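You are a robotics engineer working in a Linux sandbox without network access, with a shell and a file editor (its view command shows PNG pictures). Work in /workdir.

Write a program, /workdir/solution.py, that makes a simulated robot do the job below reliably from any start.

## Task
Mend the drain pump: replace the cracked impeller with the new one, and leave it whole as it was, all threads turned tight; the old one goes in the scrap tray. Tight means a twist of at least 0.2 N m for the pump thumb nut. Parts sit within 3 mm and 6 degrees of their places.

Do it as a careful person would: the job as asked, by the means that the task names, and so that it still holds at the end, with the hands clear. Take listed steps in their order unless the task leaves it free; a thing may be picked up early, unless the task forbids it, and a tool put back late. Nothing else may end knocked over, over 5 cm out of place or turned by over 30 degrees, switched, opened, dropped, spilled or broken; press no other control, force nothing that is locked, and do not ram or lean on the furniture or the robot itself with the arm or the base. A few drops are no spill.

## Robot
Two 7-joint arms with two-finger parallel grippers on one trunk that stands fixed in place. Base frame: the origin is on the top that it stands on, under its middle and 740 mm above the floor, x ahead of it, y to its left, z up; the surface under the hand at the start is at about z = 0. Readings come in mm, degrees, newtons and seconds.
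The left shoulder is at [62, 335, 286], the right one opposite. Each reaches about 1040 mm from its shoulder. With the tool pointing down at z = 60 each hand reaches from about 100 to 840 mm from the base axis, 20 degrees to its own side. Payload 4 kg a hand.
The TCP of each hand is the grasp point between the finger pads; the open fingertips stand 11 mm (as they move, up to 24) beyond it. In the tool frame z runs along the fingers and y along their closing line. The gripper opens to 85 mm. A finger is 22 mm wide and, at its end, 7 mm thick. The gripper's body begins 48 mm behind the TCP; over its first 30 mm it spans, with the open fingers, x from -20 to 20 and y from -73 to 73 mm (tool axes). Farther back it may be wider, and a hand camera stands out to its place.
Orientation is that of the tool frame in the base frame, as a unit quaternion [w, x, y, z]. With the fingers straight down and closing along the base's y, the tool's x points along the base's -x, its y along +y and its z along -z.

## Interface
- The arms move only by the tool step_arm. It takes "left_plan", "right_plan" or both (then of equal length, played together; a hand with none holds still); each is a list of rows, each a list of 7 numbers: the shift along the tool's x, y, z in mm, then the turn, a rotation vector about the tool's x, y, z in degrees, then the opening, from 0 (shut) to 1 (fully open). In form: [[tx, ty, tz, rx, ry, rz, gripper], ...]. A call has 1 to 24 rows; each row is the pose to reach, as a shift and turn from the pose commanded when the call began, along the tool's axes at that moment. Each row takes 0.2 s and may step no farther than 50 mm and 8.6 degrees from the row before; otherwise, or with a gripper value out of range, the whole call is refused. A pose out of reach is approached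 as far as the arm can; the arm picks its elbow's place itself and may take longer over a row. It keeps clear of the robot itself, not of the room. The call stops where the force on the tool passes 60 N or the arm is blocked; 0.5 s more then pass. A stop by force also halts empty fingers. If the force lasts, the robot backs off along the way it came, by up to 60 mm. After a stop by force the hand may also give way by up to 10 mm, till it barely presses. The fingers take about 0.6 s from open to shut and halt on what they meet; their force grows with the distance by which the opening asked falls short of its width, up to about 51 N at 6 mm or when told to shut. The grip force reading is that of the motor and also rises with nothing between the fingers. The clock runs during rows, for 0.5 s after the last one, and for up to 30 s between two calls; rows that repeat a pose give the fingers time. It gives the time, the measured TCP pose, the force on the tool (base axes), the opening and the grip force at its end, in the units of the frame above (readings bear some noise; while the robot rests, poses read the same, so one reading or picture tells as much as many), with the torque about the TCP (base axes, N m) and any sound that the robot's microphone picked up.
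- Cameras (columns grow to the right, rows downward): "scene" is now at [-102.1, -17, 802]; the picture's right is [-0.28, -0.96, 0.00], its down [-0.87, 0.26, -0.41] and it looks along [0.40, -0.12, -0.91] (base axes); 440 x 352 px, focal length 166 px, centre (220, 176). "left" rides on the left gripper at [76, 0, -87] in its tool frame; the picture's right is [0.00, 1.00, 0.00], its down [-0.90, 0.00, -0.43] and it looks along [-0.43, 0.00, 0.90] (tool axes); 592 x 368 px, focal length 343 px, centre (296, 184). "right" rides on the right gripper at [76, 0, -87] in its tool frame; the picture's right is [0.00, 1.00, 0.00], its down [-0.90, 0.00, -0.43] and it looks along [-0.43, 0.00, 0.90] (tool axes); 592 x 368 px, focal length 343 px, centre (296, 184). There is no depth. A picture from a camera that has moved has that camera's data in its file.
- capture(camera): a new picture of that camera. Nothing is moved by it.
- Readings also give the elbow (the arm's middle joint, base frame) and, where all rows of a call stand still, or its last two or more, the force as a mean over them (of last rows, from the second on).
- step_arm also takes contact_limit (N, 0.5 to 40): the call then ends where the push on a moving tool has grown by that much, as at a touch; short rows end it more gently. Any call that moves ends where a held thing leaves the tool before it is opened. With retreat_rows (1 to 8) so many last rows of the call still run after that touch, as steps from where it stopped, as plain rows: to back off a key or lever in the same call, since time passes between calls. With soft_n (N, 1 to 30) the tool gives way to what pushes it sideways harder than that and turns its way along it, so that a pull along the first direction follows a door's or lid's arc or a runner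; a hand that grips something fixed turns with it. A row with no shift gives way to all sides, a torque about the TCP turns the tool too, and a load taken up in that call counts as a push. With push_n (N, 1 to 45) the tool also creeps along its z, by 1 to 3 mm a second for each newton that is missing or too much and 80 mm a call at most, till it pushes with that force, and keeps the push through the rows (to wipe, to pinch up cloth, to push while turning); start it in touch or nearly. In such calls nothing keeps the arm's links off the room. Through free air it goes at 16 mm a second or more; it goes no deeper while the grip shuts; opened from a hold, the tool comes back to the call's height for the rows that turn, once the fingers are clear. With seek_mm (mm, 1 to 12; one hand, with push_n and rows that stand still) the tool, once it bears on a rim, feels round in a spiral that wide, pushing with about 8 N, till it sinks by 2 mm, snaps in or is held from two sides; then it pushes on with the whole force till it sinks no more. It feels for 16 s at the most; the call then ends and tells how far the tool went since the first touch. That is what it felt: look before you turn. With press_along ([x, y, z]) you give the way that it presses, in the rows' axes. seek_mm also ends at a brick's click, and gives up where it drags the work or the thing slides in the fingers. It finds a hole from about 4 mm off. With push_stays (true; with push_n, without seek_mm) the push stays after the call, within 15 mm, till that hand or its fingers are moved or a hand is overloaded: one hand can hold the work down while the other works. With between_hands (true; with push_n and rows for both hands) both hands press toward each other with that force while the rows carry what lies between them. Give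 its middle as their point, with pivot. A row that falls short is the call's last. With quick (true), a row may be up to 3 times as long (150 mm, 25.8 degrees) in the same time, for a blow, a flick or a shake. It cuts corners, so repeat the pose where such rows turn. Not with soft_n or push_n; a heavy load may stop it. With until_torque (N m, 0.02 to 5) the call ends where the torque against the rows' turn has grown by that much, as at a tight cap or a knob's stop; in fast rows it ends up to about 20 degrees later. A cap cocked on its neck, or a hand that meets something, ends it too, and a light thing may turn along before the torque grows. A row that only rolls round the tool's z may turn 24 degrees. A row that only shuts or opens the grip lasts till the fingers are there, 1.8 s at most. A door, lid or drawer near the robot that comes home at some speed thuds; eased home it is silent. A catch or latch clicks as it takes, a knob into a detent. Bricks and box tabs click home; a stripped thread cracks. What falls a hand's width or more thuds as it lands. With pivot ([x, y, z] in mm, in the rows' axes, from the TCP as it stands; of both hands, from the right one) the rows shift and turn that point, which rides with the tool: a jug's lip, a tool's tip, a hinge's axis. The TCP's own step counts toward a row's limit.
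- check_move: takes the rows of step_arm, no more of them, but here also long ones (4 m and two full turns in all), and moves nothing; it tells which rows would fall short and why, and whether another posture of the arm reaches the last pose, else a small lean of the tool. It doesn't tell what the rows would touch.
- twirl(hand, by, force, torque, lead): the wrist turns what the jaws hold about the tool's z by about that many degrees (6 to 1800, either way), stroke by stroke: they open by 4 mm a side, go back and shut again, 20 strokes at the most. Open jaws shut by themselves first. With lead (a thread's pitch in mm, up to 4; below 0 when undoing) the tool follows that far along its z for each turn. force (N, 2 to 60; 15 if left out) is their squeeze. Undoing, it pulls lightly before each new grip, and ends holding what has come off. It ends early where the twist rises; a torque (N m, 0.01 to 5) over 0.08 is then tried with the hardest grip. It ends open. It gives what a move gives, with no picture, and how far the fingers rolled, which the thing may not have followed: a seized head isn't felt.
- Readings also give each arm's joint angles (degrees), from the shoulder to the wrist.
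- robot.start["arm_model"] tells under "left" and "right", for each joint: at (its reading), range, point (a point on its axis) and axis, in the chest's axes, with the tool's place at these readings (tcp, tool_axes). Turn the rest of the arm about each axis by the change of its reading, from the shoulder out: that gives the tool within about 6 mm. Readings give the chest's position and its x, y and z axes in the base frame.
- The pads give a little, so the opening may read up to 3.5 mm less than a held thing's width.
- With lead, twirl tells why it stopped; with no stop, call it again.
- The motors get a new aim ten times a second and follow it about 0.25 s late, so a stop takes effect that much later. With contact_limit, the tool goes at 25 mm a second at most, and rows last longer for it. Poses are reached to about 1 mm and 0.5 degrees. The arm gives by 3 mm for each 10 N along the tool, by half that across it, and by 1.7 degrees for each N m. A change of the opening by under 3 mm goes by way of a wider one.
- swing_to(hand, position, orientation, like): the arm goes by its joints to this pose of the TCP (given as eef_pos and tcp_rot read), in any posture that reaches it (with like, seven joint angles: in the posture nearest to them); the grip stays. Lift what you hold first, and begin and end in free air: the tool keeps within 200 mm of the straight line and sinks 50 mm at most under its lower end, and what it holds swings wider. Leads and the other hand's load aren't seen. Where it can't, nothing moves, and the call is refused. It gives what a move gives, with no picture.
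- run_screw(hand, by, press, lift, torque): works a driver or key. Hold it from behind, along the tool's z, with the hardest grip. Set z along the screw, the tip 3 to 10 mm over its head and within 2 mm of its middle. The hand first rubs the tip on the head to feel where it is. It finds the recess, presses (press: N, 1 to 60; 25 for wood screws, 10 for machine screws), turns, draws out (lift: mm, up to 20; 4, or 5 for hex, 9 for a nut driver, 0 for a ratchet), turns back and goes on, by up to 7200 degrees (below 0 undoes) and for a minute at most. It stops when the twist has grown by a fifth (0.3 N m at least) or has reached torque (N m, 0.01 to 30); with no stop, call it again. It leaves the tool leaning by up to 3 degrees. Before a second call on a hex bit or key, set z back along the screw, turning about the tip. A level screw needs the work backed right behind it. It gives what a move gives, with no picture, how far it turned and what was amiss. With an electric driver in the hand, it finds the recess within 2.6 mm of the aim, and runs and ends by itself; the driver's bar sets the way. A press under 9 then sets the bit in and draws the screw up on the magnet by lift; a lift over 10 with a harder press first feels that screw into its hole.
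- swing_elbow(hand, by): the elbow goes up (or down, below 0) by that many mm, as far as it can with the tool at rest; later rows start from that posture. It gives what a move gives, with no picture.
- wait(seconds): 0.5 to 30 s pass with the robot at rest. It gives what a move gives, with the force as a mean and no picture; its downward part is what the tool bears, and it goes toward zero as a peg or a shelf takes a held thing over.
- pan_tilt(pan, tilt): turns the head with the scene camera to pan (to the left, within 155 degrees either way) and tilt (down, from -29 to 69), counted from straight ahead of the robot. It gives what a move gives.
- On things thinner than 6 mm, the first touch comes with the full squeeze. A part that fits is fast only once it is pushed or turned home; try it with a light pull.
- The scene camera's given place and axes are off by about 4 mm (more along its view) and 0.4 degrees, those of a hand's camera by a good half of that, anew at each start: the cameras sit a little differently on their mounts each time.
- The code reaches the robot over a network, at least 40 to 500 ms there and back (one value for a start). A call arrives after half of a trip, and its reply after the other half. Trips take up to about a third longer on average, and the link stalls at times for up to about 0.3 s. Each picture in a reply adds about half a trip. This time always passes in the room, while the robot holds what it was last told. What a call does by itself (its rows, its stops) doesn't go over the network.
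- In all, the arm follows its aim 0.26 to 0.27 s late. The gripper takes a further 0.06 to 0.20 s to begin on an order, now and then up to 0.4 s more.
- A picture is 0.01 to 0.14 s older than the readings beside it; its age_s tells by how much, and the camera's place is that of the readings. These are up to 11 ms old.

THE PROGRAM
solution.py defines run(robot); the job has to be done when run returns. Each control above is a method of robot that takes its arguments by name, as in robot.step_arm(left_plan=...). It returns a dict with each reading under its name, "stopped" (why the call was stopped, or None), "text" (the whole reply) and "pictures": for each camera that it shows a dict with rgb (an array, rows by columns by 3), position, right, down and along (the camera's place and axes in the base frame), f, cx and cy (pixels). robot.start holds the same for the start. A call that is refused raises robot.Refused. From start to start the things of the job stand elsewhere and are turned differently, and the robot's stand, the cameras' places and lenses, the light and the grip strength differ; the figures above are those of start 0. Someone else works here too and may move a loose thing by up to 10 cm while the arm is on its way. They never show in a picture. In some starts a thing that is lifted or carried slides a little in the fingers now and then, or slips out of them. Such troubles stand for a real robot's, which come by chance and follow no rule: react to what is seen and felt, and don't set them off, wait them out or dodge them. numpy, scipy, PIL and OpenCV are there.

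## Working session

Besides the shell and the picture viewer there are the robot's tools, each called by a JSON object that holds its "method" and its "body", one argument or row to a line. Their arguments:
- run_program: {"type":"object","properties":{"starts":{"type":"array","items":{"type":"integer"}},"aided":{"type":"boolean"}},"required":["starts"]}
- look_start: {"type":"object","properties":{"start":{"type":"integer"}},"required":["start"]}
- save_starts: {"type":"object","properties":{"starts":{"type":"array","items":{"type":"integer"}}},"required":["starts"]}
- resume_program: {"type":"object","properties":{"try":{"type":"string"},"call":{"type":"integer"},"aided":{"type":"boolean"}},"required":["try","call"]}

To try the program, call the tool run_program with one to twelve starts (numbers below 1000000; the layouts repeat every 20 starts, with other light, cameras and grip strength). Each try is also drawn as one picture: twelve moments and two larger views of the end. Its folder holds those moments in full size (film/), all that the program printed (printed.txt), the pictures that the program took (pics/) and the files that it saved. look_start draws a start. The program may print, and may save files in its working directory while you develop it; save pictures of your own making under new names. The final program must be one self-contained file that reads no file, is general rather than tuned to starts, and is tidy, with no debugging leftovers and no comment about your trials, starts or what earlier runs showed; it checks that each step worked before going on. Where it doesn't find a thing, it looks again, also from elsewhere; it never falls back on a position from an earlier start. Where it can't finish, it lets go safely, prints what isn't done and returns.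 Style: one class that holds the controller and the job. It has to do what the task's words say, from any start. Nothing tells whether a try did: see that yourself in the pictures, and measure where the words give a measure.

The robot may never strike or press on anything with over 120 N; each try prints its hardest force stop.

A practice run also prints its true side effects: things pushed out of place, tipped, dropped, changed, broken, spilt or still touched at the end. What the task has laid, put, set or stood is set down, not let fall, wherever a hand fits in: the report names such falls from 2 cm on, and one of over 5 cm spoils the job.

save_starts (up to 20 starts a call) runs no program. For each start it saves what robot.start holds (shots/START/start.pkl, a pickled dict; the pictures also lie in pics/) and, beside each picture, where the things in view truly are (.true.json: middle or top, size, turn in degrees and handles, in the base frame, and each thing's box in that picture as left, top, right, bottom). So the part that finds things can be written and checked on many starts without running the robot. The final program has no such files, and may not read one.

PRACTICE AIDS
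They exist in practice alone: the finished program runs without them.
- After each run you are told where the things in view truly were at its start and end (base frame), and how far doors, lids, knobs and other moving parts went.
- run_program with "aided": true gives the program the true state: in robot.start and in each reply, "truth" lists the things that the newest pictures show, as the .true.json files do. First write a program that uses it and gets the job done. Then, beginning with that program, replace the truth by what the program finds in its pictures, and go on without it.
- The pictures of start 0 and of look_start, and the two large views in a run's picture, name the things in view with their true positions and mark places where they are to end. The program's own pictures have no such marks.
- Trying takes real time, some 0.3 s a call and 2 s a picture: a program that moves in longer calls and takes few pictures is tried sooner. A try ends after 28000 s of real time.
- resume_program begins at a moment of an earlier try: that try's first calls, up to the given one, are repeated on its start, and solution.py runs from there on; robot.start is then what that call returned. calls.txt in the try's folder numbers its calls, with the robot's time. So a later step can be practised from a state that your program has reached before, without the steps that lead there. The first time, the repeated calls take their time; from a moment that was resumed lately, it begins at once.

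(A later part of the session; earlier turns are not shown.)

```bash
cd /workdir; cat src/vision.py
```

```text
"""Mends the drain pump: swaps the cracked impeller for the new one and closes the pump again.

Things are found by their colour and then measured by fitting the edges of their shapes to the
pictures of the hand cameras. Lengths are in mm, angles in degrees, poses are 4 x 4 matrices.
"""
import itertools
import math

import cv2
import numpy as np
from scipy.ndimage import grey_closing
from scipy.spatial.transform import Rotation


# Poses

def frame(position=(0, 0, 0), yaw=0.0, turn=None):
    """The pose at a position with a yaw or a rotation matrix."""
    pose, c, s = np.eye(4), math.cos(math.radians(yaw)), math.sin(math.radians(yaw))
    pose[:3, :3] = ((c, -s, 0), (s, c, 0), (0, 0, 1)) if turn is None else turn
    pose[:3, 3] = position
    return pose


def twist(six):
    """The pose given by a shift and a rotation vector."""
    return frame(six[:3], turn=Rotation.from_rotvec(six[3:], degrees=True).as_matrix())


def untwist(pose):
    return np.concatenate([pose[:3, 3], Rotation.from_matrix(pose[:3, :3]).as_rotvec(degrees=True)])


def pitched(angle):
    return twist([0, 0, 0, 0, angle, 0])


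def tool_down(position, yaw, tilt=0.0):
    """A tool that points down; a positive tilt swings it about its closing line, camera upward."""
    return frame(position, yaw) @ pitched(180 + tilt)


def eased(tool):
    """A tool's pose with a steep tilt taken out."""
    return tool if lean_of(tool) > 148 else tool_down(tool[:3, 3], yaw_of(tool))


def raised(pose, by):
    return frame((0, 0, by)) @ pose


def apply(pose, points):
    return np.asarray(points, float) @ pose[:3, :3].T + pose[:3, 3]


def yaw_of(pose):
    return math.degrees(math.atan2(-pose[0, 1], pose[1, 1]))


def lean_of(pose):
    return math.degrees(math.acos(np.clip(pose[2, 2], -1, 1)))


def apart(a, b):
    """The level distance between two poses."""
    return math.dist(a[:2, 3], b[:2, 3])


def wrap(angle):
    return (angle + 180) % 360 - 180


# Shapes, as lists of solids

def lathe(profile, bore=0.0, at=np.eye(4)):
    return {"at": at, "profile": np.array(profile, float), "bore": bore}


def block(low, high, at=np.eye(4)):
    return {"at": at, "low": np.array(low, float), "high": np.array(high, float)}


def outline(corners, at=np.eye(4)):
    return {"at": at, "corners": np.array(corners, float)}


def placed(shape, pose):
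    return [dict(solid, at=pose @ solid["at"]) for solid in shape]


def inside(shape, points, grow=0.0):
    hit = np.zeros(points.shape[:-1], bool)
    for solid in shape:
        p = apply(np.linalg.inv(solid["at"]), points.reshape(-1, 3)).reshape(points.shape)
        if "low" in solid:
            hit |= ((p > solid["low"] - grow) & (p < solid["high"] + grow)).all(-1)
        elif "profile" in solid:
            radii, heights = solid["profile"].T
            level = (p[..., 2] > heights[0] - grow) & (p[..., 2] < heights[-1] + grow)
            r, z = np.hypot(p[level, 0], p[level, 1]), p[level, 2]
            hollow = solid["bore"] - grow if solid["bore"] else 0
            hit[level] |= (r < np.interp(z, heights, radii) + grow) & (r >= hollow)
    return hit


def solid_edges(solid, eye, spacing):
    """Points on the edges and outlines of a solid, each with the edge's direction, in its own frame."""
    runs = []

    def line(a, b):
        a, b = np.array(a, float), np.array(b, float)
        count = int(math.dist(a, b) / spacing)
        if count >= 2:
            points = a + np.outer((np.arange(count) + 0.5) / count, b - a)
            runs.append(np.hstack([points, np.tile((b - a) / math.dist(a, b), (count, 1))]))

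    def circle(r, z):
        a = np.linspace(0, 2 * np.pi, max(14, int(2 * np.pi * r / spacing)), endpoint=False)
        runs.append(np.stack([r * np.cos(a), r * np.sin(a), 0 * a + z, -np.sin(a), np.cos(a), 0 * a], 1))

    if "corners" in solid:
        for a, b in zip(solid["corners"], np.roll(solid["corners"], 1, 0)):
            line(a, b)
    elif "low" in solid:
        for corner in np.ndindex(2, 2, 2):
            a = np.where(corner, solid["high"], solid["low"])
            for axis in np.eye(3, dtype=bool):
                line(a, np.where(axis, solid["high"], a))
    else:
        profile = solid["profile"]
        for r, z in profile:
            circle(r, z)
        if solid["bore"]:
            circle(solid["bore"], profile[0, 1])
            circle(solid["bore"], profile[-1, 1])
        away, bearing = math.hypot(eye[0], eye[1]), math.atan2(eye[1], eye[0])
        for (r, z), (r2, z2) in zip(profile, profile[1:]):
            if r == r2 and away > 1.5 * r:
                for a in bearing + np.array([-1, 1]) * math.acos(r / away):
                    line((r * math.cos(a), r * math.sin(a), z), (r * math.cos(a), r * math.sin(a), z2))
    return np.concatenate(runs)


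def edge_points(shape):
    return np.concatenate([apply(solid["at"], solid_edges(solid, np.zeros(3), 3)[:, :3]) for solid in shape])


def lowest(shape):
    return edge_points(shape)[:, 2].min()


def resting(shape, pose):
    """The pose, lowered or raised until the shape touches the table."""
    return raised(pose, -lowest(placed(shape, pose)))


def visible_edges(shape, view, spacing=2.0):
    """The edge points of a placed shape that nothing hides, their directions, and how many face the camera."""
    eye = view["pose"][:3, 3]

    def unhidden(solids, steps):
        rays = (eye - points) / np.linalg.norm(eye - points, axis=1, keepdims=True)
        seen = ~inside(solids, points[:, None] + rays[:, None] * steps[:, None], -0.1).any(1)
        return points[seen], tangents[seen]

    edges = [solid_edges(solid, apply(np.linalg.inv(solid["at"]), eye), spacing) for solid in shape]
    points = np.concatenate([apply(solid["at"], e[:, :3]) for solid, e in zip(shape, edges)])
    tangents = np.concatenate([e[:, 3:] @ solid["at"][:3, :3].T for solid, e in zip(shape, edges)])
    for steps in (np.arange(0.6, 6, 0.8), np.arange(6, 90, 2.0)):
        points, tangents = unhidden(shape, steps)
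    return *unhidden(view["cover"], np.arange(2, 330, 3.0)), len(points)


# Pictures

def make_view(picture, mount=np.eye(4), cover=(), bias=0.0):
    """A picture with its camera's pose, corrected by mount and bias; cover is what stands before the camera."""
    axes = Rotation.from_matrix(np.stack([picture[k] for k in ("right", "down", "along")], 1)).as_matrix()
    rgb = cv2.GaussianBlur(np.asarray(picture["rgb"], np.float32), (0, 0), 0.6)
    pose = frame(np.subtract(picture["position"], bias), turn=axes) @ mount
    return {"pose": pose, "f": picture["f"], "cover": list(cover),
            "centre": np.array([picture["cx"], picture["cy"]]) - 0.5, "rgb": rgb, "tone": 16 * np.sqrt(rgb + 8)}


def pixels(view, points):
    p = apply(np.linalg.inv(view["pose"]), points.reshape(-1, 3)).reshape(points.shape)
    return view["centre"] + view["f"] * p[..., :2] / np.maximum(p[..., 2:], 1.0)


def sample(image, uv):
    uv = uv.astype(np.float32)
    return cv2.remap(image, uv[..., 0], uv[..., 1], cv2.INTER_LINEAR, borderMode=cv2.BORDER_REPLICATE)


def framed(view, uv):
    return ((uv > 3) & (uv < np.array(view["rgb"].shape[1::-1]) - 4)).all(-1)


CELL = 3.0
GRID = np.stack(np.meshgrid(np.arange(-60, 720, CELL), np.arange(-720, 720, CELL), indexing="ij"), -1)


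def distances(pose):
    """How far each cell of the level grid is from a pose."""
    return np.linalg.norm(GRID - pose[:2, 3], axis=-1)


def under(level_map, points):
    """The values of a map on the level grid under the given points."""
    cells = np.clip(np.round((points[:, :2] - GRID[0, 0]) / CELL), 0, np.array(level_map.shape) - 1).astype(int)
    return level_map[tuple(cells.T)]


def cheapest(cost):
    """The place on the table with the least cost."""
    return frame((*GRID[np.unravel_index(cost.argmin(), cost.shape)], 0))


def depth_in(mask):
    """How far each cell of the level grid is from the nearest cell outside a mask."""
    return cv2.distanceTransform(mask.astype(np.uint8), cv2.DIST_L2, 5) * CELL


def colour_maps(view, height):
    """Where each colour shows on the level grid at the given height."""
    uv = pixels(view, np.dstack([GRID, np.full(GRID.shape[:2], height)]))
    red, green, blue = np.log(sample(view["rgb"], uv) + 6).transpose(2, 0, 1)
    a, b = red - green, green - blue
    wood = (a > 0.25) & (abs(a - b) < 0.4)
    hidden = np.zeros(view["rgb"].shape[:2], np.uint8)
    for solid in view["cover"]:
        if "low" in solid:
            corners = apply(solid["at"], list(itertools.product(*zip(solid["low"], solid["high"]))))
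            cv2.fillConvexPoly(hidden, cv2.convexHull(pixels(view, corners).astype(np.int32)), 1)
    seen = framed(view, uv) & (sample(hidden, uv) == 0)
    light, tint = (v - np.median(v[wood & seen] if (wood & seen).any() else v) for v in (green, b - a))
    grey = (abs(a) < 0.25) & (abs(b) < 0.32)
    maps = {"seen": seen, "wood": wood, "grey": grey, "white": grey & (light > 0.5) & (a + b > -0.25),
            "red": a - b > 0.5, "blue": a + b < -0.45, "yellow": (b > 0.55) & (a < 0.3),
            "brown": (a > 0.25) & (tint > 0.1)}
    return {colour: mask & seen for colour, mask in maps.items()}


def map_table(view):
    """How far each cell is from anything but bare table, from the table's far edge, and from the walls alone.

    Things on the table cut narrow notches into the far edge of the bare wood, the leaflet a wide one.
    """
    free = depth_in(cv2.medianBlur(colour_maps(view, 0)["wood"].astype(np.uint8), 3))
    edge = np.pad((GRID[..., 0] * (free > 15)).max(0) + 15, 200)
    return free, *(depth_in(GRID[..., 0] < grey_closing(edge, round(notch / CELL))[200:-200]) for notch in (220, 520))


def disc(radius):
    return cv2.getStructuringElement(cv2.MORPH_ELLIPSE, (2 * round(radius / CELL) + 1,) * 2)


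def patches(mask, radius, allowed, count=3):
    """The merits and places of the patches of a mask that best match a free-standing disc of that radius."""
    inner, outer = (cv2.filter2D(mask.astype(np.float32), -1, disc(r) / disc(r).sum()) for r in (radius, 2 * radius))
    merit = (inner - (4 * outer - inner) / 3) * allowed
    for _ in range(count):
        if merit.max() < 0.2:
            return
        place = cheapest(-merit)
        yield merit.max(), place
        merit[distances(place) < 2 * radius] = 0


def edge_maps(view, slack):
    """For eight directions, how clear an edge across it lies within slack pixels of each pixel."""
    dx, dy = (cv2.Sobel(view["tone"], -1, *d) / 8 for d in ((1, 0), (0, 1)))
    slopes = np.stack([np.linalg.norm(dx * math.cos(a) + dy * math.sin(a), axis=2) for a in np.arange(8) * np.pi / 8])
    steepest = slopes.max(0) + 1e-3
    maps = np.clip((steepest - 3) / 14, 0, 1) * (slopes / steepest) ** 8
    near = np.ones((2 * slack - 1,) * 2)
    return np.stack([cv2.GaussianBlur(cv2.dilate(m, near), (0, 0), 0.5 * slack) for m in maps])


def edges_met(view, maps, points, tangents, shifts):
    """For each shift of some edge points, how many of them meet an edge of the picture."""
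    along = pixels(view, points + tangents) - pixels(view, points)
    across = np.round(np.arctan2(along[:, 0], -along[:, 1]) * 8 / np.pi).astype(int) % 8
    uv = np.round(pixels(view, points + shifts[:, None])).astype(int)
    shown = framed(view, uv)
    return (maps[across, uv[..., 1] * shown, uv[..., 0] * shown] * shown).sum(1)


def scan(shape, view, poses, shifts, slack):
    """Of the given poses under the given shifts, the three whose edges best meet the picture's."""
    maps, merits = edge_maps(view, slack), np.zeros((len(poses), len(shifts)))
    for merit, pose in zip(merits, poses):
        points, tangents, facing = visible_edges(placed(shape, pose), view, 3.5)
        if len(points) >= 12:
            merit += edges_met(view, maps, points, tangents, shifts) / max(len(points), 0.6 * facing)
    return [frame(shifts[merits[k].argmax()]) @ poses[k] for k in np.argsort(-merits.max(1))[:3]]


def tumble(shape, views, rests, place, shifts):
    """The same from several views high above, for a shape that lies near a place in one of some ways, at any yaw."""
    maps, found = [edge_maps(view, 3) for view in views], []
    for rest in rests:
        points, tangents, _ = visible_edges(placed(shape, rest), {"pose": frame((0, 0, 330)), "cover": []}, 4.5)
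        for pose in (place @ frame(yaw=yaw) for yaw in range(0, 360, 12)):
            merits = sum(edges_met(view, edges, apply(pose, points), tangents @ pose[:3, :3].T, shifts)
                         for view, edges in zip(views, maps)) / len(points)
            found.append((merits.max(), frame(shifts[merits.argmax()]) @ pose @ rest))
    poses = []
    for _, pose in sorted(found, key=lambda item: -item[0]):
        if all(np.abs(pose - other)[:3, 2:].max() > 0.2 for other in poses):
            poses.append(pose)
        if len(poses) == 6:
            break
    return poses


def edge_offsets(view, uv, normal, reach):
    """How far along its normal each point is from an edge in the picture, and how clear that edge is."""
    offsets = np.arange(-reach - 1, reach + 1.01, 0.5)
    probe = uv[:, None] + normal[:, None] * offsets[:, None]
    along = (normal[:, ::-1] * [1, -1])[:, None]
    profile = sum(sample(view["tone"], probe + k * along) for k in (-1, 0, 1)) / 3
    slope = np.linalg.norm(profile[:, 2:] - profile[:, :-2], axis=2) / math.sqrt(3)
    left, mid, right, offsets = slope[:, :-2], slope[:, 1:-1], slope[:, 2:], offsets[2:-2]
    merit = np.where((mid >= left) & (mid > right), np.sqrt(mid) * np.exp(-(offsets / reach) ** 2), 0)
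    peak = np.arange(len(uv)), merit.argmax(1)
    bend = np.minimum(left[peak] - 2 * mid[peak] + right[peak], -1e-6)
    offset = offsets[peak[1]] + 0.25 * np.clip((left[peak] - right[peak]) / bend, -1, 1)
    return offset, np.clip((mid[peak] - 2) / 8, 0, 1) * (merit[peak] > 0) * framed(view, uv)


def refine(shape, pose, views, play, pivot=None, mount_play=(0,) * 6, reaches=(5, 4, 3, 2, 2)):
    """Fits a shape's edges to the views by least squares.

    The pose may give by about play along and about the axes of pivot, and the camera on its mount by
    mount_play. Gives the share of edges that were met, the pose and the change of the mount.
    """
    pivot = frame(pose[:3, 3]) if pivot is None else pivot
    spread = np.concatenate([play, mount_play])
    free, x = np.flatnonzero(spread), np.zeros(12)

    def motion(values):
        return pivot @ twist(values[:6]) @ np.linalg.inv(pivot)

    def project(values, view, points):
        return pixels(dict(view, pose=view["pose"] @ twist(values[6:])), apply(motion(values), points))

    edges = [visible_edges(placed(shape, pose), view) for view in views]
    if min(len(points) for points, _, _ in edges) < 20:
        return 0.0, pose, np.eye(4)
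    for reach in reaches:
        rows, misses, met = [np.diag(1 / spread[free])], [-x[free] / spread[free]], []
        for view, (points, tangents, facing) in zip(views, edges):
            uv = project(x, view, points)
            normal = (project(x, view, points + 0.2 * tangents) - uv)[:, ::-1] * [1, -1]
            normal /= np.linalg.norm(normal, axis=1, keepdims=True) + 1e-9
            offset, clarity = edge_offsets(view, uv, normal, reach)
            weight = np.sqrt(clarity / (1 + (4 * offset / reach) ** 2))
            moved = np.stack([project(x + 1e-3 * step, view, points) - uv for step in np.eye(12)[free]])
            rows.append((1e3 * (moved * normal).sum(2) * weight).T)
            misses.append(offset * weight)
            met.append((clarity * np.exp(-offset ** 2)).sum() / max(framed(view, uv).sum(), 0.55 * facing))
        x[free] += np.linalg.lstsq(np.vstack(rows), np.concatenate(misses), rcond=None)[0]
    return min(met), motion(x) @ pose, twist(x[6:])


def best(fits):
    """Of pairs of a share of met edges and a pose, the one with the greatest share."""
    return max(fits, key=lambda fit: fit[0], default=(0.0, None))


# The things of the job, each with its origin in the middle of its foot

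def rounded_square(half, corner, height):
    arc = [(half - corner, half - corner, height) + frame(yaw=a)[:3, 0] * corner for a in (0, 30, 60, 90)]
    return outline(np.concatenate([apply(frame(yaw=a), arc) for a in range(0, 360, 90)]))


STUDS = (-48, 48)
MOTOR = [block((-59.7, -45, 0), (59.7, 45, 5.5)), block((-59.3, -39.5, 53.7), (59.3, 31.4, 58)),
         lathe([(7.4, 58), (7.4, 60)]), lathe([(3, 60), (3, 75.4)]),
         outline([(-5.1, -34.2, 58), (-19.4, -29.9, 58), (-19.4, -38.8, 58)]),
         *(lathe([(3, 58), (3, 80), (1.85, 84)], at=frame((x, 0, 0))) for x in STUDS)]
MOTOR_BODY = [block((-52, -30, 10), (52, 24, 55))]
COVER = [lathe([(27.6, 0), (27.6, 23.8), (24.5, 26.8)]),
         lathe([(13, 26.8), (13, 45), (13.9, 45.01), (13, 48.8)], 9.8),
         lathe([(9.1, 15), (9.1, 57.8)], 6.3, twist([8, 0, 12.8, 90, 0, 0])),
         block((24, -6.8, 0), (42, 6.8, 8.9)), block((-42, -6.8, 0), (-24, 6.8, 8.9)),
         *(lathe([(9, 0), (9, 14)], 3.9, frame((x, 0, 0))) for x in STUDS)]
NUT = [lathe([(7.9, 0), (5.9, 4.4), (5.9, 14.8), (12.9, 14.81), (12.9, 24)], 3.1)]
IMPELLER = [lathe([(20, 0), (20, 3.1)]), lathe([(7, 3.1), (7, 18)], 3.3),
            *(block((6.5, -1.25, 3.1), (20, 1.25, 15.4), frame(yaw=a)) for a in range(0, 360, 90))]
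TRAY = [rounded_square(65.2, 14, 13)]
TRAY_RIM = [block((60, -65, 0), (66, 65, 15), frame(yaw=a)) for a in range(0, 360, 90)]
```

```bash
cd /workdir; sed -n 1,380p src/job.py
```

```text
# colour, radius, level: the patch that it makes in a picture and the height of that patch
# period: the turn after which it looks the same; room: the radius that it and the hand round it need
# grip, yaws: where the TCP holds it; width: the gap of the fingers on it; margin: how much wider they open
# pinches: levels and widths at which the fingertips can take it across its axis, however it lies
# steady: the lean from which it rights itself; halfway: leans at which it lies still between two turns
# seat: its place on the pump; entry: how far it slides down to that place
A_NUT = {"shape": NUT, "colour": "yellow", "radius": 13, "level": 20, "period": 30, "room": 40, "top": 24,
         "grip": 32.5, "yaws": range(0, 360, 30), "width": 25.6, "margin": 14, "entry": 6,
         "pinches": [(19.4, 25.6), (1, 15.4)], "steady": 0, "halfway": [90]}
AN_IMPELLER = {"shape": IMPELLER, "radius": 20, "level": 10, "period": 90, "room": 45, "top": 18,
               "grip": 29.5, "yaws": range(45, 360, 90), "width": 24.7, "margin": 11, "entry": 15.4,
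               "pinches": [(1.5, 39.5)], "steady": 67, "seat": frame((0, 0, 60))}
A_TRAY = {"shape": TRAY, "radius": 68, "level": 8, "period": 90, "room": 90}
THINGS = {
    "pump": {"shape": MOTOR, "colour": "grey", "radius": 52, "level": 45, "period": 360, "room": 110},
    "scrap tray": dict(A_TRAY, colour="red"),
    "spares tray": dict(A_TRAY, colour="blue"),
    "cover": {"shape": COVER, "colour": "grey", "radius": 32, "level": 22, "period": 360, "room": 70, "top": 49,
              "grip": 54, "yaws": (90, 270), "width": 26.5, "margin": 17, "entry": 26,
              "pinches": [(43, 26.5), (16, 55.2)], "steady": 45, "seat": frame((0, 0, 58))},
    "cracked impeller": dict(AN_IMPELLER, colour="brown"),
    "new impeller": dict(AN_IMPELLER, colour="white"),
    "first nut": dict(A_NUT, seat=frame((STUDS[0], 0, 72))),
    "second nut": dict(A_NUT, seat=frame((STUDS[1], 0, 72))),
}
NUTS = ("first nut", "second nut")
TRAYS = ("scrap tray", "spares tray")
NUT_WIDTH = A_NUT["width"]
PITCH = 1.0
THREAD = 6.0
MOST_TURNING = 4320
TURNING_HEIGHT = 111.0
TRAY_FLOOR = 4.0
CLEAR_HEIGHT = 130.0
RUN_IN = frame((0, 0, -70))
LEAFLET_LEAN = np.array([0.4, 0, 0])
TIGHT, PROOF = 0.36, 0.28

# Shares of a shape's edges that a picture has to show
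CERTAIN, SURE, LIKELY, FAINT = 0.62, 0.52, 0.36, 0.22


def landing(name):
    """Where on the pump a part comes to rest when it is put on: for a nut, that is on top of its thread."""
    return raised(THINGS[name]["seat"], THREAD if name in NUTS else 0)


def stands(pose):
    """Whether a part at a pose stands upright on the table or in a tray."""
    return lean_of(pose) < 15 and pose[2, 3] < 2 * TRAY_FLOOR


# The robot

SIDES = {"left": 1, "right": -1}
UPPER_ARM, FOREARM, HAND = 421.0, 314.0, 310.0
NEAREST, FARTHEST = 285.0, 715.0
FULL_GAP, EMPTY_GAP = 85.0, 9.0
PILLAR_RADIUS, PILLAR_HEIGHT = 62.0, 500.0
ACROSS, ALONG = 0, 2
MOUNT_PLAY = (2.5, 2.5, 3, 0.3, 0.3, 0.3)


def fingertip(gap):
    return float(np.interp(gap, (25, 38, 47, 64, 85), (24, 22.8, 21.4, 18, 11)))


def fingers(gap):
    """The fingers and their links in the tool frame."""
    tip = fingertip(gap)
    finger = [block((-11.5, gap / 2, tip - 40), (11.5, gap / 2 + 8, tip + 0.5)),
              block((-20, gap / 2 + 2, -60), (20, gap / 2 + 32, tip - 36))]
    return finger + placed(finger, frame(yaw=180))


def alike(a, b):
    """Whether two poses of the tool put the fingers in about the same places."""
    return math.dist(a[:3, 3], b[:3, 3]) < 20 and (abs((a * b)[:3, 1:3].sum(0)) > 0.94).all()


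def lattice(blocks):
    return np.concatenate([apply(b["at"], list(itertools.product(*np.linspace(b["low"], b["high"], 4).T)))
                           for b in blocks])


def hand_points(gap):
    """Points all over the hand, its camera and its wrist, in the tool frame."""
    return np.concatenate([lattice(fingers(gap)), BULK])


BULK = lattice([block((-20, -60, -80), (20, 60, -48)), block((40, -45, -125), (100, 45, -72)),
                block((-45, -45, -HAND), (45, 45, -100))])


class PumpRepair:
    """The controller and the job. One hand works at a time, while the other waits high up."""

    def __init__(self, robot):
        self.robot = robot
        self.readings = dict(robot.start)
        chest = frame(robot.start["chest position"], turn=np.transpose(robot.start["chest axes"]))
        self.shoulder = {hand: apply(chest, robot.start["arm_model"][hand]["point"][1]) for hand in SIDES}
        self.pillars = np.array([(0, 0), *(shoulder[:2] for shoulder in self.shoulder.values())])
        self.to_pillar = np.linalg.norm(GRID[:, :, None] - self.pillars, axis=3).min(2)
        self.opening = dict.fromkeys(SIDES, FULL_GAP)
        self.hand = "left"
        self.parked = set()
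        self.mounts = {}
        self.free = self.to_edge = self.to_wall = self.bench = None
        self.loose, self.fallen, self.misses = {}, set(), []
        self.fitted = {name: THINGS[name]["seat"] for name in ("cracked impeller", "cover", *NUTS)}
        self.held = self.hold = None

    # Moving

    @property
    def tool(self):
        w, x, y, z = self.readings[self.hand + "_tcp_rot"]
        return frame(self.readings[self.hand + "_eef_pos"], turn=Rotation.from_quat([x, y, z, w]).as_matrix())

    @property
    def gap(self):
        return self.readings[self.hand + "_finger_gap"]

    def call(self, control, **arguments):
        """Gives one order to the robot and tells why it stopped, if it did."""
        reply = control(**arguments)
        self.readings.update(reply)
        if self.held and self.gap < EMPTY_GAP:
            name = self.held
            self.lose(name)
            raise RuntimeError(f"the {name} slipped out of the fingers")
        return reply["stopped"]

    def play(self, rows, **guard):
        plan = [[*map(float, row), self.opening[self.hand] / FULL_GAP] for row in rows]
        return self.call(self.robot.step_arm, **{self.hand + "_plan": plan}, **guard)

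    def grip(self, opening):
        self.opening[self.hand] = min(opening, FULL_GAP)
        self.play([np.zeros(6)])

    def wrist(self, hand, pose):
        return apply(pose, (0, 0, -HAND)) - self.shoulder[hand]

    def bearing(self, hand, pose):
        x, y, _ = self.wrist(hand, pose)
        return math.degrees(math.atan2(y, x))

    def roll(self, hand, pose):
        """The last joint's turn from the middle of its range, where the camera faces the shoulder."""
        return wrap(yaw_of(pose) - self.bearing(hand, pose) - 180)

    def facing(self, position, roll=0.0, tilt=0.0):
        """The working hand's pose at a position with the given roll."""
        return tool_down(position, self.bearing(self.hand, tool_down(position, 0)) + 180 + roll, tilt)

    def brushes(self, pose):
        """Whether the hand at a pose comes too near one of the robot's pillars: its trunk and the arms' feet."""
        points = apply(pose, BULK)
        return (np.linalg.norm(points[points[:, 2] < PILLAR_HEIGHT, None, :2] - self.pillars, axis=2)
                < PILLAR_RADIUS).any()

    def viewing(self, position, roll, tilt=0.0):
        """A pose for a look, as near to the given roll as the pillars allow."""
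        rolls = sorted(range(-120, 121, 10), key=lambda other: abs(other - roll))
        return min((self.facing(position, other, tilt) for other in rolls), key=self.brushes)

    def in_the_open(self, pose, room=230):
        """The pose, shifted to the nearest place with room between it and the pillars, and off the walls."""
        cramped = (self.to_wall < 140) | ~self.bench | (self.to_pillar < room)
        cramped |= distances(frame(self.shoulder[self.hand])) < 290
        return frame((*(cheapest(distances(pose) + 1e4 * cramped) - pose)[:2, 3], 0)) @ pose

    def posture(self, hand, pose):
        """How far the upper arm and the forearm lean from upright, with the elbow on top."""
        wrist = self.wrist(hand, pose)
        span = np.linalg.norm(wrist)
        upper, fore = (math.acos(min((a ** 2 + span ** 2 - b ** 2) / (2 * a * span), 1))
                       for a, b in ((UPPER_ARM, FOREARM), (FOREARM, UPPER_ARM)))
        return np.degrees(math.acos(wrist[2] / span) + np.array([-upper, fore]))

    def strain(self, hand, pose):
        """How awkward a pose is for an arm: infinite out of reach, at a pillar, and where the wrist would flip."""
        spans = [np.linalg.norm(self.wrist(hand, raised(pose, by))) for by in (0, 30)]
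        roll, lean = abs(self.roll(hand, pose)), 180 - lean_of(pose)
        if min(spans) < NEAREST or max(spans) > FARTHEST or roll > min(150, spans[0] - 230) or lean > 72:
            return math.inf
        if self.brushes(pose):
            return math.inf
        for stage in (pose, raised(pose, max(0, CLEAR_HEIGHT + 30 - pose[2, 3]))):
            bend = (frame(yaw=self.bearing(hand, stage)) @ pitched(self.posture(hand, stage)[1])).T @ stage
            last_joint = abs(math.degrees(math.atan2(bend[2, 1], bend[2, 0])))
            if bend[0, 2] < 0.15 or lean_of(bend) > 112 or last_joint > 155:
                return math.inf
        return (roll / 120) ** 2 + ((spans[0] - 520) / 200) ** 4 + lean / 4 + (lean / 45) ** 4

    def within_reach(self, pose):
        """The pose, shifted toward or away from the shoulder as far as the working arm needs it."""
        x, y, z = self.wrist(self.hand, pose)
        level = math.hypot(x, y)
        limits = (math.sqrt(max(span ** 2 - z ** 2, 150 ** 2)) for span in (NEAREST, FARTHEST))
        return frame(np.array([x, y, 0]) * (np.clip(level, *limits) / level - 1)) @ pose

    def path(self, goal, step):
        """The poses on the straight way to a goal, turning the way that the last joint allows."""
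        hand, start = self.hand, self.tool
        swing = self.roll(hand, goal) - self.roll(hand, start)
        swing += wrap(self.bearing(hand, goal) - self.bearing(hand, start))
        tilt = untwist(np.linalg.inv(frame(yaw=swing) @ start) @ goal) * [0, 0, 0, 1, 1, 1]
        shift = goal[:3, 3] - start[:3, 3]
        count = math.ceil(max(np.linalg.norm(shift) / step, (abs(swing) + np.linalg.norm(tilt)) / 7.5, 1))
        return [frame(start[:3, 3] + share * shift, share * swing) @ frame(turn=start[:3, :3]) @ twist(share * tilt)
                for share in np.arange(1, count + 1) / count]

    def move(self, goal, step=40.0, **guard):
        """Goes straight to a pose; tells if a guard stopped it."""
        path = self.path(goal, step)
        for first in range(0, len(path), 22):
            leg, here = path[first:first + 22], np.linalg.inv(self.tool)
            stopped = self.play([untwist(here @ pose) for pose in leg], **guard)
            if stopped and guard:
                return True
            if stopped or math.dist(self.tool[:3, 3], leg[-1][:3, 3]) > 8:
                raise RuntimeError(f"the {self.hand} hand did not get where it was sent ({stopped or 'out of reach'})")
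        return False

    def settle(self, goal):
        """Takes out what is left of the error of a move."""
        for _ in range(3):
            error = untwist(np.linalg.inv(goal) @ self.tool)
            if math.hypot(*error[:2]) < 0.35 and abs(error[2]) < 0.8 and np.linalg.norm(error[3:]) < 0.7:
                return
            self.move(goal)

    def lower(self, goal, step=1.5, force=5.0):
        """Feels its way down to a pose and tells how far above it the tool came to rest."""
        self.move(goal, step, contact_limit=force)
        return self.tool[2, 3] - goal[2, 3]

    def clear_height(self):
        """The height of the TCP at which the fingers and what they hold pass over everything."""
        return CLEAR_HEIGHT + max(24, self.hold[2, 3] if self.held else 0)

    def rise(self):
        """Goes straight up out of what is round the fingers, and on to the clear height."""
        rest = self.clear_height() - self.tool[2, 3]
        if rest > 2:
            top = raised(self.tool, rest)
            if rest > 30 and apart(top, self.within_reach(top)) > 1:
                self.move(raised(self.tool, 30), 15)
            self.move(self.within_reach(top), 25)

    def cross(self, goal):
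        """Moves at the clear height; where the hand would sweep a pillar, it turns out in the open."""
        if any(map(self.brushes, self.path(goal, 20))):
            self.move(self.within_reach(self.in_the_open(self.tool)))
            self.move(self.within_reach(self.in_the_open(goal)))
        self.move(goal)

    def travel(self, goal):
        """Goes to a pose in free air by way of the clear height, and comes down to it with care."""
        over = self.within_reach(raised(goal, max(0, self.clear_height() - goal[2, 3])))
        goal = self.within_reach(goal)
        if self.hand in self.parked:
            self.swing(self.gateway(goal))
            self.parked.discard(self.hand)
        step = untwist(np.linalg.inv(self.tool) @ goal)
        if apart(self.tool, goal) > 12 or np.linalg.norm(step[3:]) > 15 or self.tool[2, 3] > over[2, 3] + 30:
            self.rise()
            if min(lean_of(self.tool), lean_of(over)) <= 148:
                self.cross(self.within_reach(eased(self.tool)))
                self.cross(self.within_reach(eased(over)))
            self.cross(over)
            self.lift_elbow()
        if goal[2, 3] < min(self.tool[2, 3], self.clear_height()) - 3:
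            if self.lower(goal, 5, 8) > 4:
                raise RuntimeError("something is in the way of the hand")
        elif math.dist(self.tool[:3, 3], goal[:3, 3]) > 3:
            self.move(goal)

    def lift_elbow(self):
        """Brings an elbow that has swung out to the side, toward the walls, back up."""
        x, y, _ = self.wrist(self.hand, self.tool)
        elbow = self.readings[self.hand + "_elbow"] - self.shoulder[self.hand]
        if abs(x * elbow[1] - y * elbow[0]) / math.hypot(x, y) > 150:
            self.call(self.robot.swing_elbow, hand=self.hand, by=150)

    def gateway(self, pose):
        """A pose from which the working arm can swing, near the given one: high, in the open and not far across."""
        side = SIDES[self.hand]
        place = self.in_the_open(frame((pose[0, 3], side * max(side * pose[1, 3], -100), 260)))
        return self.within_reach(self.facing(place[:3, 3]))

    def swing(self, goal):
        """Swings the working arm to a pose high over the table, with its elbow on top."""
        hand, (upper, fore) = self.hand, self.posture(self.hand, goal)
        like = np.array([-SIDES[hand] * self.bearing(hand, goal), upper, 0, fore - upper, 0, lean_of(goal) - fore,
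                         -SIDES[hand] * self.roll(hand, goal)])
        turn = np.roll(Rotation.from_matrix(goal[:3, :3]).as_quat(), 1)
        if self.call(self.robot.swing_to, hand=hand, position=goal[:3, 3].tolist(), orientation=turn.tolist(),
                     like=like.tolist()):
            raise RuntimeError(f"the {hand} arm was stopped in its swing")

    def park(self, hand):
        """Raises an arm out of the way of the other one and of the scene camera."""
        if hand not in self.parked:
            self.hand = hand
            self.rise()
            if self.bench is not None:
                self.travel(self.gateway(self.tool))
            elif self.tool[2, 3] < 370:
                self.move(self.within_reach(raised(self.tool, min(370 - self.tool[2, 3], 110))))
            self.swing(self.facing(self.shoulder[hand] + (265, -115 * SIDES[hand], 440), tilt=45))
            self.parked.add(hand)

    def use(self, hand):
        """Makes a hand the working one, with its camera ready to measure."""
        for other in SIDES.keys() - {hand}:
            self.park(other)
        self.hand = hand
        if hand not in self.mounts:
            self.calibrate()

    def best_hand(self, position):
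        return min(SIDES, key=lambda hand: abs(np.linalg.norm(self.wrist(hand, tool_down(position, 0))) - 520))

    # Seeing

    def where(self, name):
        if name in self.fitted:
            return self.loose["pump"] @ self.fitted[name]
        return self.tool @ self.hold if name == self.held else self.loose[name]

    def solids(self, names):
        return [solid for name in names for solid in placed(THINGS[name]["shape"], self.where(name))]

    def look(self):
        picture = self.robot.capture(camera=self.hand)["pictures"][self.hand]
        mount, bias = self.mounts.get(self.hand, (np.eye(4), 0.0))
        return make_view(picture, mount, placed(fingers(self.gap), self.tool), bias)

    def pump_shape(self):
        """The motor with what can be seen of the parts that are on it now."""
        shown = [name for name in self.fitted if "impeller" not in name or "cover" not in self.fitted]
        return MOTOR + [solid for name in shown for solid in placed(THINGS[name]["shape"], self.fitted[name])]

    def look_at(self, place, roll=0):
        """A view from high over a place, or as near to it as the walls allow."""
        if not self.held and self.gap < FULL_GAP - 5:
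            self.rise()
            self.grip(FULL_GAP)
        self.travel(self.viewing((*self.in_the_open(place, 130)[:2, 3], 260), roll, 15))
        return self.look()

    def twins(self, name):
        """The poses of the other known things of the same shape."""
        return [self.where(other) for other in {*self.loose, *self.fitted} - {name}
                if THINGS[other]["shape"] is THINGS[name]["shape"]]

    def floor(self, place):
        """The height of what a part at a place lies on: the table or a tray's floor."""
        offsets = [np.linalg.solve(self.loose[tray], place)[:2, 3] for tray in TRAYS if tray in self.loose]
        return TRAY_FLOOR * any(abs(offset).max() < 62 for offset in offsets)

    def plausible(self, name, pose):
        """Whether a thing could be at a pose: on the table, and not in it, in the motor or in its twin."""
        thing, points = THINGS[name], edge_points(placed(THINGS[name]["shape"], pose))
        middle, *others = (apply(p, (0, 0, thing["level"])) for p in (pose, *self.twins(name)))
        if "grip" in thing:
            if points[:, 2].min() < -3 or inside(placed(MOTOR_BODY, self.loose["pump"]), points).mean() > 0.2:
                return False
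        return under(self.to_edge, middle[None]).all() and all(math.dist(middle, o) > thing["radius"] for o in others)

    def candidates(self, name, mask):
        """The merits and places of a mask's patches of a thing's size on the bench, but for that of its twin."""
        radius = THINGS[name]["radius"]
        for twin in self.twins(name):
            mask = mask * (distances(twin) > radius + CELL)
```

```bash
cd /workdir; sed -n 381,740p src/job.py
```

```text
        return list(patches(mask, radius, self.bench))

    def spot(self, name, view):
        """Measures an upright thing where it was, or wherever its colour shows; tells if it was there.

        To a camera whose errors are not known yet, the thing may also seem to be above or below the table.
        """
        thing, last = THINGS[name], self.loose.get(name)
        shape = self.pump_shape() if name == "pump" else thing["shape"]
        view = dict(view, cover=view["cover"] + self.solids([self.held] if self.held else []))
        mask = colour_maps(view, thing["level"])[thing["colour"]]
        doubt = 0 if self.hand in self.mounts else 6
        play = (5, 5, doubt, 0, 0, 0 if shape is NUT else 5)
        all_yaws = (0,) if shape is NUT else range(0, thing["period"], 3 if shape is TRAY else 6)

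        def fits_round(middle, yaws, reach):
            middle = frame((*middle[:2, 3], self.floor(middle) if "grip" in thing else 0), yaw_of(middle))
            pitch = 2.5 * math.dist(view["pose"][:3, 3], middle[:3, 3]) / view["f"]
            steps = np.arange(-reach, reach + pitch, pitch)
            shifts = np.array(list(itertools.product(steps, steps, {-doubt, 0, doubt})))
            for guess in scan(shape, view, [middle @ frame(yaw=yaw) for yaw in yaws], shifts, 2):
                met, pose, _ = refine(shape, guess, [view], play)
                coloured = mask[distances(pose) < thing["radius"]].mean()
                if self.plausible(name, pose):
                    yield met * min(0.5 + 1.5 * coloured, 1.5 if shape is TRAY else 1), pose

        fits = [(0.0, last)]
        if last is not None:
            yaws = (-4, 0, 4) if thing["period"] == 360 else all_yaws
            fits += fits_round(last, yaws, 7 + 2 * doubt if name == "pump" else 12)
        for _, middle in self.candidates(name, mask):
            met, pose = best(fits)
            if name == "pump" and (met > SURE or met > LIKELY and last is not None and apart(pose, last) < 3):
                break
            if met > SURE and apart(pose, middle) < 0.3 * thing["radius"]:
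                break
            fits += fits_round(middle, all_yaws, 6 + 0.45 * thing["radius"])
        met, pose = best(fits)
        if met >= LIKELY:
            self.loose[name] = pose
        return met >= LIKELY

    def spot_trays(self, place, view):
        """Measures the trays that a part at a place may lie in or next to."""
        for tray in TRAYS:
            if tray not in self.loose or apart(self.loose[tray], place) < 140:
                self.spot(tray, view)

    def likely_places(self, name, views, place):
        """Places where a part may lie: where several views agree on its colour, and the given place itself."""
        thing, found = THINGS[name], []
        for level in range(10, 110, 15):
            votes = np.mean([colour_maps(view, level)[thing["colour"]] for view in views], 0)
            near = (distances(place) < 200) & (distances(self.loose["pump"]) < (80 if level > 55 else math.inf))
            found += self.candidates(name, votes ** 2 * near)
        places = [patch for _, patch in sorted(found, key=lambda item: -item[0])]
        places = [patch for k, patch in enumerate(places) if all(apart(patch, other) > 25 for other in places[:k])]
        return places[:2] + [frame((*place[:2, 3], 0))]

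    def examine(self, name, views, place):
        """Measures a part near a place from several views, however it lies; tells if it was there."""
        thing, shape = THINGS[name], THINGS[name]["shape"]
        places, from_middle = self.likely_places(name, views, place), frame((0, 0, -thing["top"] / 2))
        views = [dict(view, cover=view["cover"] + placed(self.pump_shape(), self.loose["pump"])) for view in views]
        steps, fits = 4.0 * np.arange(-(thing["radius"] // 6), thing["radius"] // 6 + 1), []
        play = (9, 9, 9, 9, 9, 0 if shape is NUT else 9)
        for leans, place in itertools.product(((0, 180), (90, 122, 135), (18, 36, 54, 70, 106, 150, 165)), places):
            rests = [resting(shape, pitched(lean) @ frame(yaw=spin) @ from_middle) for lean in leans
                     for spin in (range(0, thing["period"], 15) if lean % 180 and shape is not NUT else [0])]
            on_the_pump = apart(place, self.loose["pump"]) < 60 and (shape is not COVER or 0 in leans)
            floors = (1, 58, 66, 74, 82, 90) if on_the_pump else (1,)
            for pose in tumble(shape, views, rests, place, np.array(list(itertools.product(steps, steps, floors)))):
                for reaches in ((8, 7, 6, 5, 4), (4, 3, 2, 2)):
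                    met, pose, _ = refine(shape, pose, views, play, pose @ np.linalg.inv(from_middle), reaches=reaches)
                fits.append((met * self.plausible(name, pose), pose))
            if best(fits)[0] > (SURE if shape is COVER else CERTAIN):
                break
        met, pose = best(fits)
        if met >= LIKELY:
            if stands(pose):
                pose = frame((*apply(pose, (0, 0, thing["level"]))[:2], 0), yaw_of(pose))
            self.spot_trays(pose, views[0])
            gap = lowest(placed(shape, pose)) - self.floor(pose @ np.linalg.inv(from_middle))
            self.loose[name] = raised(pose, -gap) if gap < 6 else pose
        return met >= LIKELY

    def find(self, name):
        """Looks for a loose thing from three sides of its last place, and then wherever its colour shows."""
        thing = THINGS[name]

        def places():
            if name in self.loose:
                yield self.loose[name]
            for y in (0, 280, -280):
                mask = colour_maps(self.look_at(frame((270, y, 0))), thing["level"])[thing["colour"]]
                yield from (place for _, place in self.candidates(name, mask)[:2])

        for place in places():
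            views = (self.look_at(place, roll) for roll in (0, 80, -80))
            if self.examine(name, list(views), place) if "grip" in thing else any(self.spot(name, v) for v in views):
                return
        raise RuntimeError(f"the {name} is nowhere to be seen")

    def sight(self, name, view=None):
        """Brings what is known of a thing's place up to date; tells whether it was seen from where the hand is.

        A part that has been moved may also have been upset, so it gets a closer look.
        """
        name = "pump" if name in self.fitted else name
        before, view = self.loose[name], view or self.look()
        is_part = "grip" in THINGS[name]
        if is_part:
            self.spot_trays(before, view)
        if self.spot(name, view) and not (is_part and apart(before, self.loose[name]) > 15):
            return True
        self.find(name)
        if not stands(self.loose[name]):
            self.fallen.add(name)
            raise RuntimeError(f"the {name} has fallen over")
        return False

    def calibrate(self):
        """Finds the errors of the working hand's camera from views of the pump from all sides.

        The mount is the error that turns with the hand; the bias, against the tool's readings, does not.
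        """
        self.find("pump")
        views, places, arms = [], [], []
        for roll, height, aside in ((-90, 215, 45), (-90, 160, -10), (0, 185, -35), (90, 160, 10), (90, 215, -45)):
            before = self.loose["pump"]
            self.travel(self.viewing(apply(self.facing((*before[:2, 3], height), roll), (0, aside, 0)), roll))
            views.append(self.look())
            if not self.spot("pump", views[-1]) or apart(before, self.loose["pump"]) > 25:
                raise RuntimeError("the pump is not where it was just seen")
            places.extend(self.loose["pump"][:3, 3])
            arms.extend(views[-1]["pose"][:3, 3] - self.tool[:3, 3])
        slopes = np.vstack([np.hstack([view["pose"][:3, :3], np.eye(3, 2)]) for view in views])
        rough, arm = np.linalg.lstsq(slopes, np.transpose([places, arms]), rcond=None)[0].T
        shift, guess, bias = frame(-rough[:3]), frame((*rough[3:], 0), yaw_of(self.loose["pump"])), (*arm[3:], 0)
        views = [dict(view, pose=view["pose"] @ shift) for view in views]
        met, pose, mount = refine(self.pump_shape(), guess, views, (9, 9, 0, 0, 0, 9), mount_play=MOUNT_PLAY,
                                  reaches=(6, 5, 4, 3, 2, 2))
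        if met < LIKELY:
            raise RuntimeError("the views of the pump do not agree")
        self.loose["pump"], self.mounts[self.hand] = frame(np.negative(bias)) @ pose, (shift @ mount, bias)

    def measure_fitted(self, name, view):
        """How a part sits on the pump, in the pump's frame, or None where it does not show there."""
        thing, expected = THINGS[name], self.where(name)
        view = dict(view, cover=view["cover"] + self.solids(["pump", *self.fitted.keys() - {name}]))
        yaws = range(-45, 45, 6) if thing["shape"] is IMPELLER else (0,)
        shifts = np.outer(np.arange(-8, 12.0), (0, 0, 1))
        fits = [refine(thing["shape"], guess, [view], (0.1, 0.1, 5, 0, 0, 5 if len(yaws) > 1 else 0))[:2]
                for guess in scan(thing["shape"], view, [expected @ frame(yaw=yaw) for yaw in yaws], shifts, 2)]
        met, pose = best(fits)
        return np.linalg.inv(self.loose["pump"]) @ pose if met >= FAINT else None

    def measure_hold(self, view, axis, least, most):
        """Measures where the held part is along one axis of the tool; a single view does not tell two apart.

        The cover may also have rolled between the pads, and any part may have swung; tells whether it has swung.
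        """
        if self.held in self.fallen:
            return False
        shape, pads = THINGS[self.held]["shape"], self.tool @ frame((0, 0, 13))
        shifts = np.outer(np.arange(least, most + 0.1, 0.5), pads[:3, axis])

        def fit(swings, play):
            play = np.add(play, (0, 0.5, 0, 0, 0, 0 if shape is NUT else 3)) + 3 * np.eye(6)[axis]
            poses = [pads @ pitched(swing) @ np.linalg.inv(pads) @ self.where(self.held) @ frame(yaw=yaw)
                     for swing in swings for yaw in (range(-12, 13, 4) if shape is COVER else [0])]
            guesses = scan(shape, view, poses, shifts, 1)
            return best([refine(shape, guess, [view], play, pads)[:2] for guess in guesses])

        met, pose = fit((0,), 0)
        swung_met, swung_pose = fit(range(-28, 29, 4), (1, 0, 0, 0, 2, 0)) if axis == ALONG else (0, pose)
        swing = lean_of(np.linalg.inv(pose) @ swung_pose)
        swung = swung_met > max(FAINT, 1.15 * met + 0.04) and swing > (5 if shape is NUT else 3)
        if swung or met >= FAINT:
            self.hold = np.linalg.inv(self.tool) @ (swung_pose if swung else pose)
        return swung

    def survey(self):
        """Clears the view, maps the bare table and finds the pump, the scrap tray and the new impeller."""
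        for hand in sorted(SIDES, key=lambda h: -SIDES[h] * self.readings[h + "_eef_pos"][1]):
            self.park(hand)
        self.call(self.robot.pan_tilt, pan=0, tilt=66)
        view = make_view(self.robot.capture(camera="scene")["pictures"]["scene"])
        self.free, self.to_edge, self.to_wall = map_table(view)
        self.bench = (self.to_edge > 25) & (GRID[..., 0] > 70)
        for name in ("pump", "scrap tray", "new impeller"):
            mask = colour_maps(view, THINGS[name]["level"])[THINGS[name]["colour"]]
            for pose in self.loose.values():
                mask &= distances(pose) > 75
            for _, pose in self.candidates(name, mask)[:1]:
                self.loose.setdefault(name, pose)
        self.use(self.best_hand(self.loose["pump"][:3, 3]) if "pump" in self.loose else "right")
        for name in ("scrap tray", "new impeller"):
            if name not in self.loose:
                self.find(name)

    # Handling

    def lose(self, name):
        """Notes that a part has fallen, somewhere near its last place."""
        self.loose[name] = frame((*self.where(name)[:2, 3], 0))
        self.fallen.add(name)
        self.fitted.pop(name, None)
        self.held = self.hold = None

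    def grips(self, name, goals):
        """Ways to hold an upright part: the tool's pose in the part's frame, the gap, a cost and the goals.

        Some serve only to set it aside: an impeller by the tips of its blades, the cover from any side.
        """
        thing = THINGS[name]
        for yaw, tilt in itertools.product(thing["yaws"], range(-30, 31, 10)):
            level, width = thing["grip"] - 19 + 11 * abs(math.sin(math.radians(tilt))), thing["width"]
            holds, makeshifts = [(0, level, width, 0)], []
            if thing["shape"] is IMPELLER:
                holds *= abs(tilt) <= 10
                makeshifts = [(45 + off, z, 39.5, z + abs(off) / 3) for off in (0, -15, 15) for z in (11, 14.5)]
            elif thing["shape"] is COVER:
                makeshifts = [(turn, level, width, 10) for turn in range(15, 180, 15)]
            for turn, level, width, cost in holds if goals else holds + makeshifts:
                yield tool_down((0, 0, level), yaw + turn, tilt) @ frame((0, 0, -19)), width, cost, goals

    def pinches(self, name, pose, places, leans):
        """The same for a fallen part, which the tool turns to one of the leans by tilting as it carries it."""
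        thing = THINGS[name]
        for yaw in math.degrees(math.atan2(pose[2, 1], pose[2, 0])) + np.arange(0, 360, 45):
            along, aslant, up = (pose @ frame(yaw=yaw))[2, :3]
            if abs(aslant) > 0.25:
                continue
            rests = {lean: resting(thing["shape"], pitched(lean) @ frame(yaw=-yaw))
                     for lean in {*leans, *np.negative(leans)}}
            for (rank, (level, width)), tilt, depth in itertools.product(
                    enumerate(thing["pinches"]), (-45, -35, -20, 0, 20, 35, 45, 60, 70), (14, 18, 21)):
                tilt += math.degrees(math.atan2(along, up))
                grip = tool_down((0, 0, level), yaw, tilt) @ frame((0, 0, -depth))
                if not inside(thing["shape"], apply(grip, hand_points(width + 3))).any():
                    for lean, rest in rests.items():
                        if -48 < wrap(tilt + lean) < 72:
                            yield grip, width, 4 * rank + depth / 2 + abs(lean) / 3, [place @ rest for place in places]

    def clasps(self, name, pose, places):
        """The same for taking a fallen part round the middle of any of its pieces, only to lay it elsewhere."""
        shape = placed(THINGS[name]["shape"], pose)
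        points, rest = edge_points(shape), resting(THINGS[name]["shape"], frame(turn=pose[:3, :3]))
        middles = [edge_points([solid]).mean(0) for solid in shape if "profile" in solid]
        for middle, yaw, tilt in itertools.product(middles, range(0, 360, 30), (-25, 0, 25)):
            tool = tool_down(middle, yaw, tilt) @ frame((0, 0, -16))
            x, y, z = apply(np.linalg.inv(tool), points).T
            between = np.append(y[(abs(x) < 12) & (z < 24)], 0)
            tool, width = tool @ frame((0, (between.min() + between.max()) / 2, 0)), np.ptp(between)
            if 14 < width < 60 and not inside(shape, apply(tool, hand_points(width + 3))).any():
                yield np.linalg.inv(pose) @ tool, width, 30 + width / 2, [place @ rest for place in places]

    def clashes(self, pose, name, width):
        """Whether the hand at a pose, open round a part, would meet the table, a wall or another thing."""
        points = apply(pose, hand_points(width + THINGS[name]["margin"]))
        others = self.solids({*self.loose, *self.fitted} - {name})
        others += [solid for tray in TRAYS if tray in self.loose for solid in placed(TRAY_RIM, self.loose[tray])]
        in_the_room = under(self.to_wall, points) * under(self.to_edge, points - LEAFLET_LEAN * points[:, [2]]) > 0
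        return points[:, 2].min() < 1 or not in_the_room.all() or inside(others, points, 0.5).any()

    def plans(self, name, start, ways):
        """The ways to move a part that work, easiest first: the hand, its pose on the part, the gap and the goal."""
        options = []
        for (grip, width, cost, goals), hand in itertools.product(ways, SIDES):
            stages = [start @ grip, start @ grip @ RUN_IN] if name in self.fallen else [start @ grip]
            cost += max(self.strain(hand, stage) for stage in stages) + (hand != self.hand) * 1.5
            if cost < math.inf and not any(self.clashes(stage, name, width) for stage in stages):
                cost += 25 * sum(alike(miss, stages[0]) for miss in self.misses)
                options += [(cost + self.strain(hand, goal @ grip), hand, grip, width, goal)
                            for goal in goals or [start]]
        for cost, hand, grip, width, goal in sorted(options, key=lambda option: option[0]):
            if cost < math.inf and not self.clashes(goal @ grip, name, width):
                yield hand, start @ grip, width, goal

    def plan(self, name, goals):
        return next(self.plans(name, self.where(name), self.grips(name, goals)), None)

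    def righting(self, name):
        """A move that rights a fallen part, or else one after which the next can, or else one to an open place."""
        thing, start, places, tried = THINGS[name], self.loose[name], self.free_places(name, SIDES), set()

        def last_move(pose):
            leans = np.linspace(0, thing["steady"], 3)
            return next(self.plans(name, pose, self.pinches(name, pose, places, leans)), None)

        move = last_move(start)
        if move:
            return move
        ways = [*self.pinches(name, start, places, thing.get("halfway", [])), *self.clasps(name, start, places)]
        for move in self.plans(name, start, ways):
            axis = tuple(np.round(move[-1][:3, 2:] / (0.2, 5)).flat)
            if axis not in tried and last_move(move[-1]):
                return move
            tried.add(axis)
            if len(tried) > 60:
                break
        elsewhere = [place for place in places if apart(place, start) > 50]
        return next(self.plans(name, start, self.clasps(name, start, elsewhere)), None)

    def come_over(self, name, choose):
        """Brings a hand just over a part, looking on the way; choose gives the hand, its pose and its gap."""
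        thing = THINGS[name]
        lift = 70
        for _ in range(6):
            hand, aim, width = choose()
            self.use(hand)
            self.travel(raised(aim, lift))
            if abs(self.gap - width - thing["margin"]) > 2:
                self.grip(width + thing["margin"])
            view = self.look()
            seen = self.sight(name, view)
            if seen and name in self.fitted and thing["shape"] is IMPELLER and not self.sits_right(name, view):
                raise RuntimeError(f"the {name} is not seen on its shaft")
            hand, fresh, _ = choose()
            change = untwist(np.linalg.inv(aim) @ fresh)
            if seen and lift < 70 and hand == self.hand and np.abs(change).max() < 6:
                self.settle(self.within_reach(raised(fresh, lift - 4)))
                return fresh, width
            lift = thing["top"] + 24 - thing["grip"] + 12 if seen else 70
        raise RuntimeError(f"the {name} does not keep still")

    def grasp(self, name, aim, width):
        """Lowers the open fingers round a part and closes them; a loose part that they miss may be upset."""
        if self.lower(aim, 3) < 6:
            self.grip(0)
            if abs(self.gap - width) <= (7 if name in self.fallen else 2.5):
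                return
        if name in self.loose:
            self.fallen.add(name)
            self.misses.append(aim)
        raise RuntimeError(f"the fingers did not get hold of the {name}")

    def take_up(self, name, aim):
        """Notes how the closed fingers hold a part, and lifts it; an impeller's blades centre it on the aim."""
        centred = THINGS[name]["shape"] is IMPELLER and name not in self.fallen and self.gap < 30
        self.held, self.hold = name, np.linalg.inv(aim if centred else self.tool) @ self.where(name)
        self.fitted.pop(name, None)
        self.loose.pop(name, None)
        self.measure_hold(self.look(), ALONG if centred else ACROSS, -3, 3)
        self.move(raised(self.tool, 30), 6)

    def pick(self, name, goals):
        def choose():
            choice = self.plan(name, goals)
            if not choice:
                self.sight(name, self.look_at(self.where(name)))
                raise RuntimeError(f"no hand can take the {name} where it is")
            return choice[:3]

        aim, width = self.come_over(name, choose)
        self.grasp(name, aim, width)
        self.take_up(name, aim)

    def hardship(self, pose):
```

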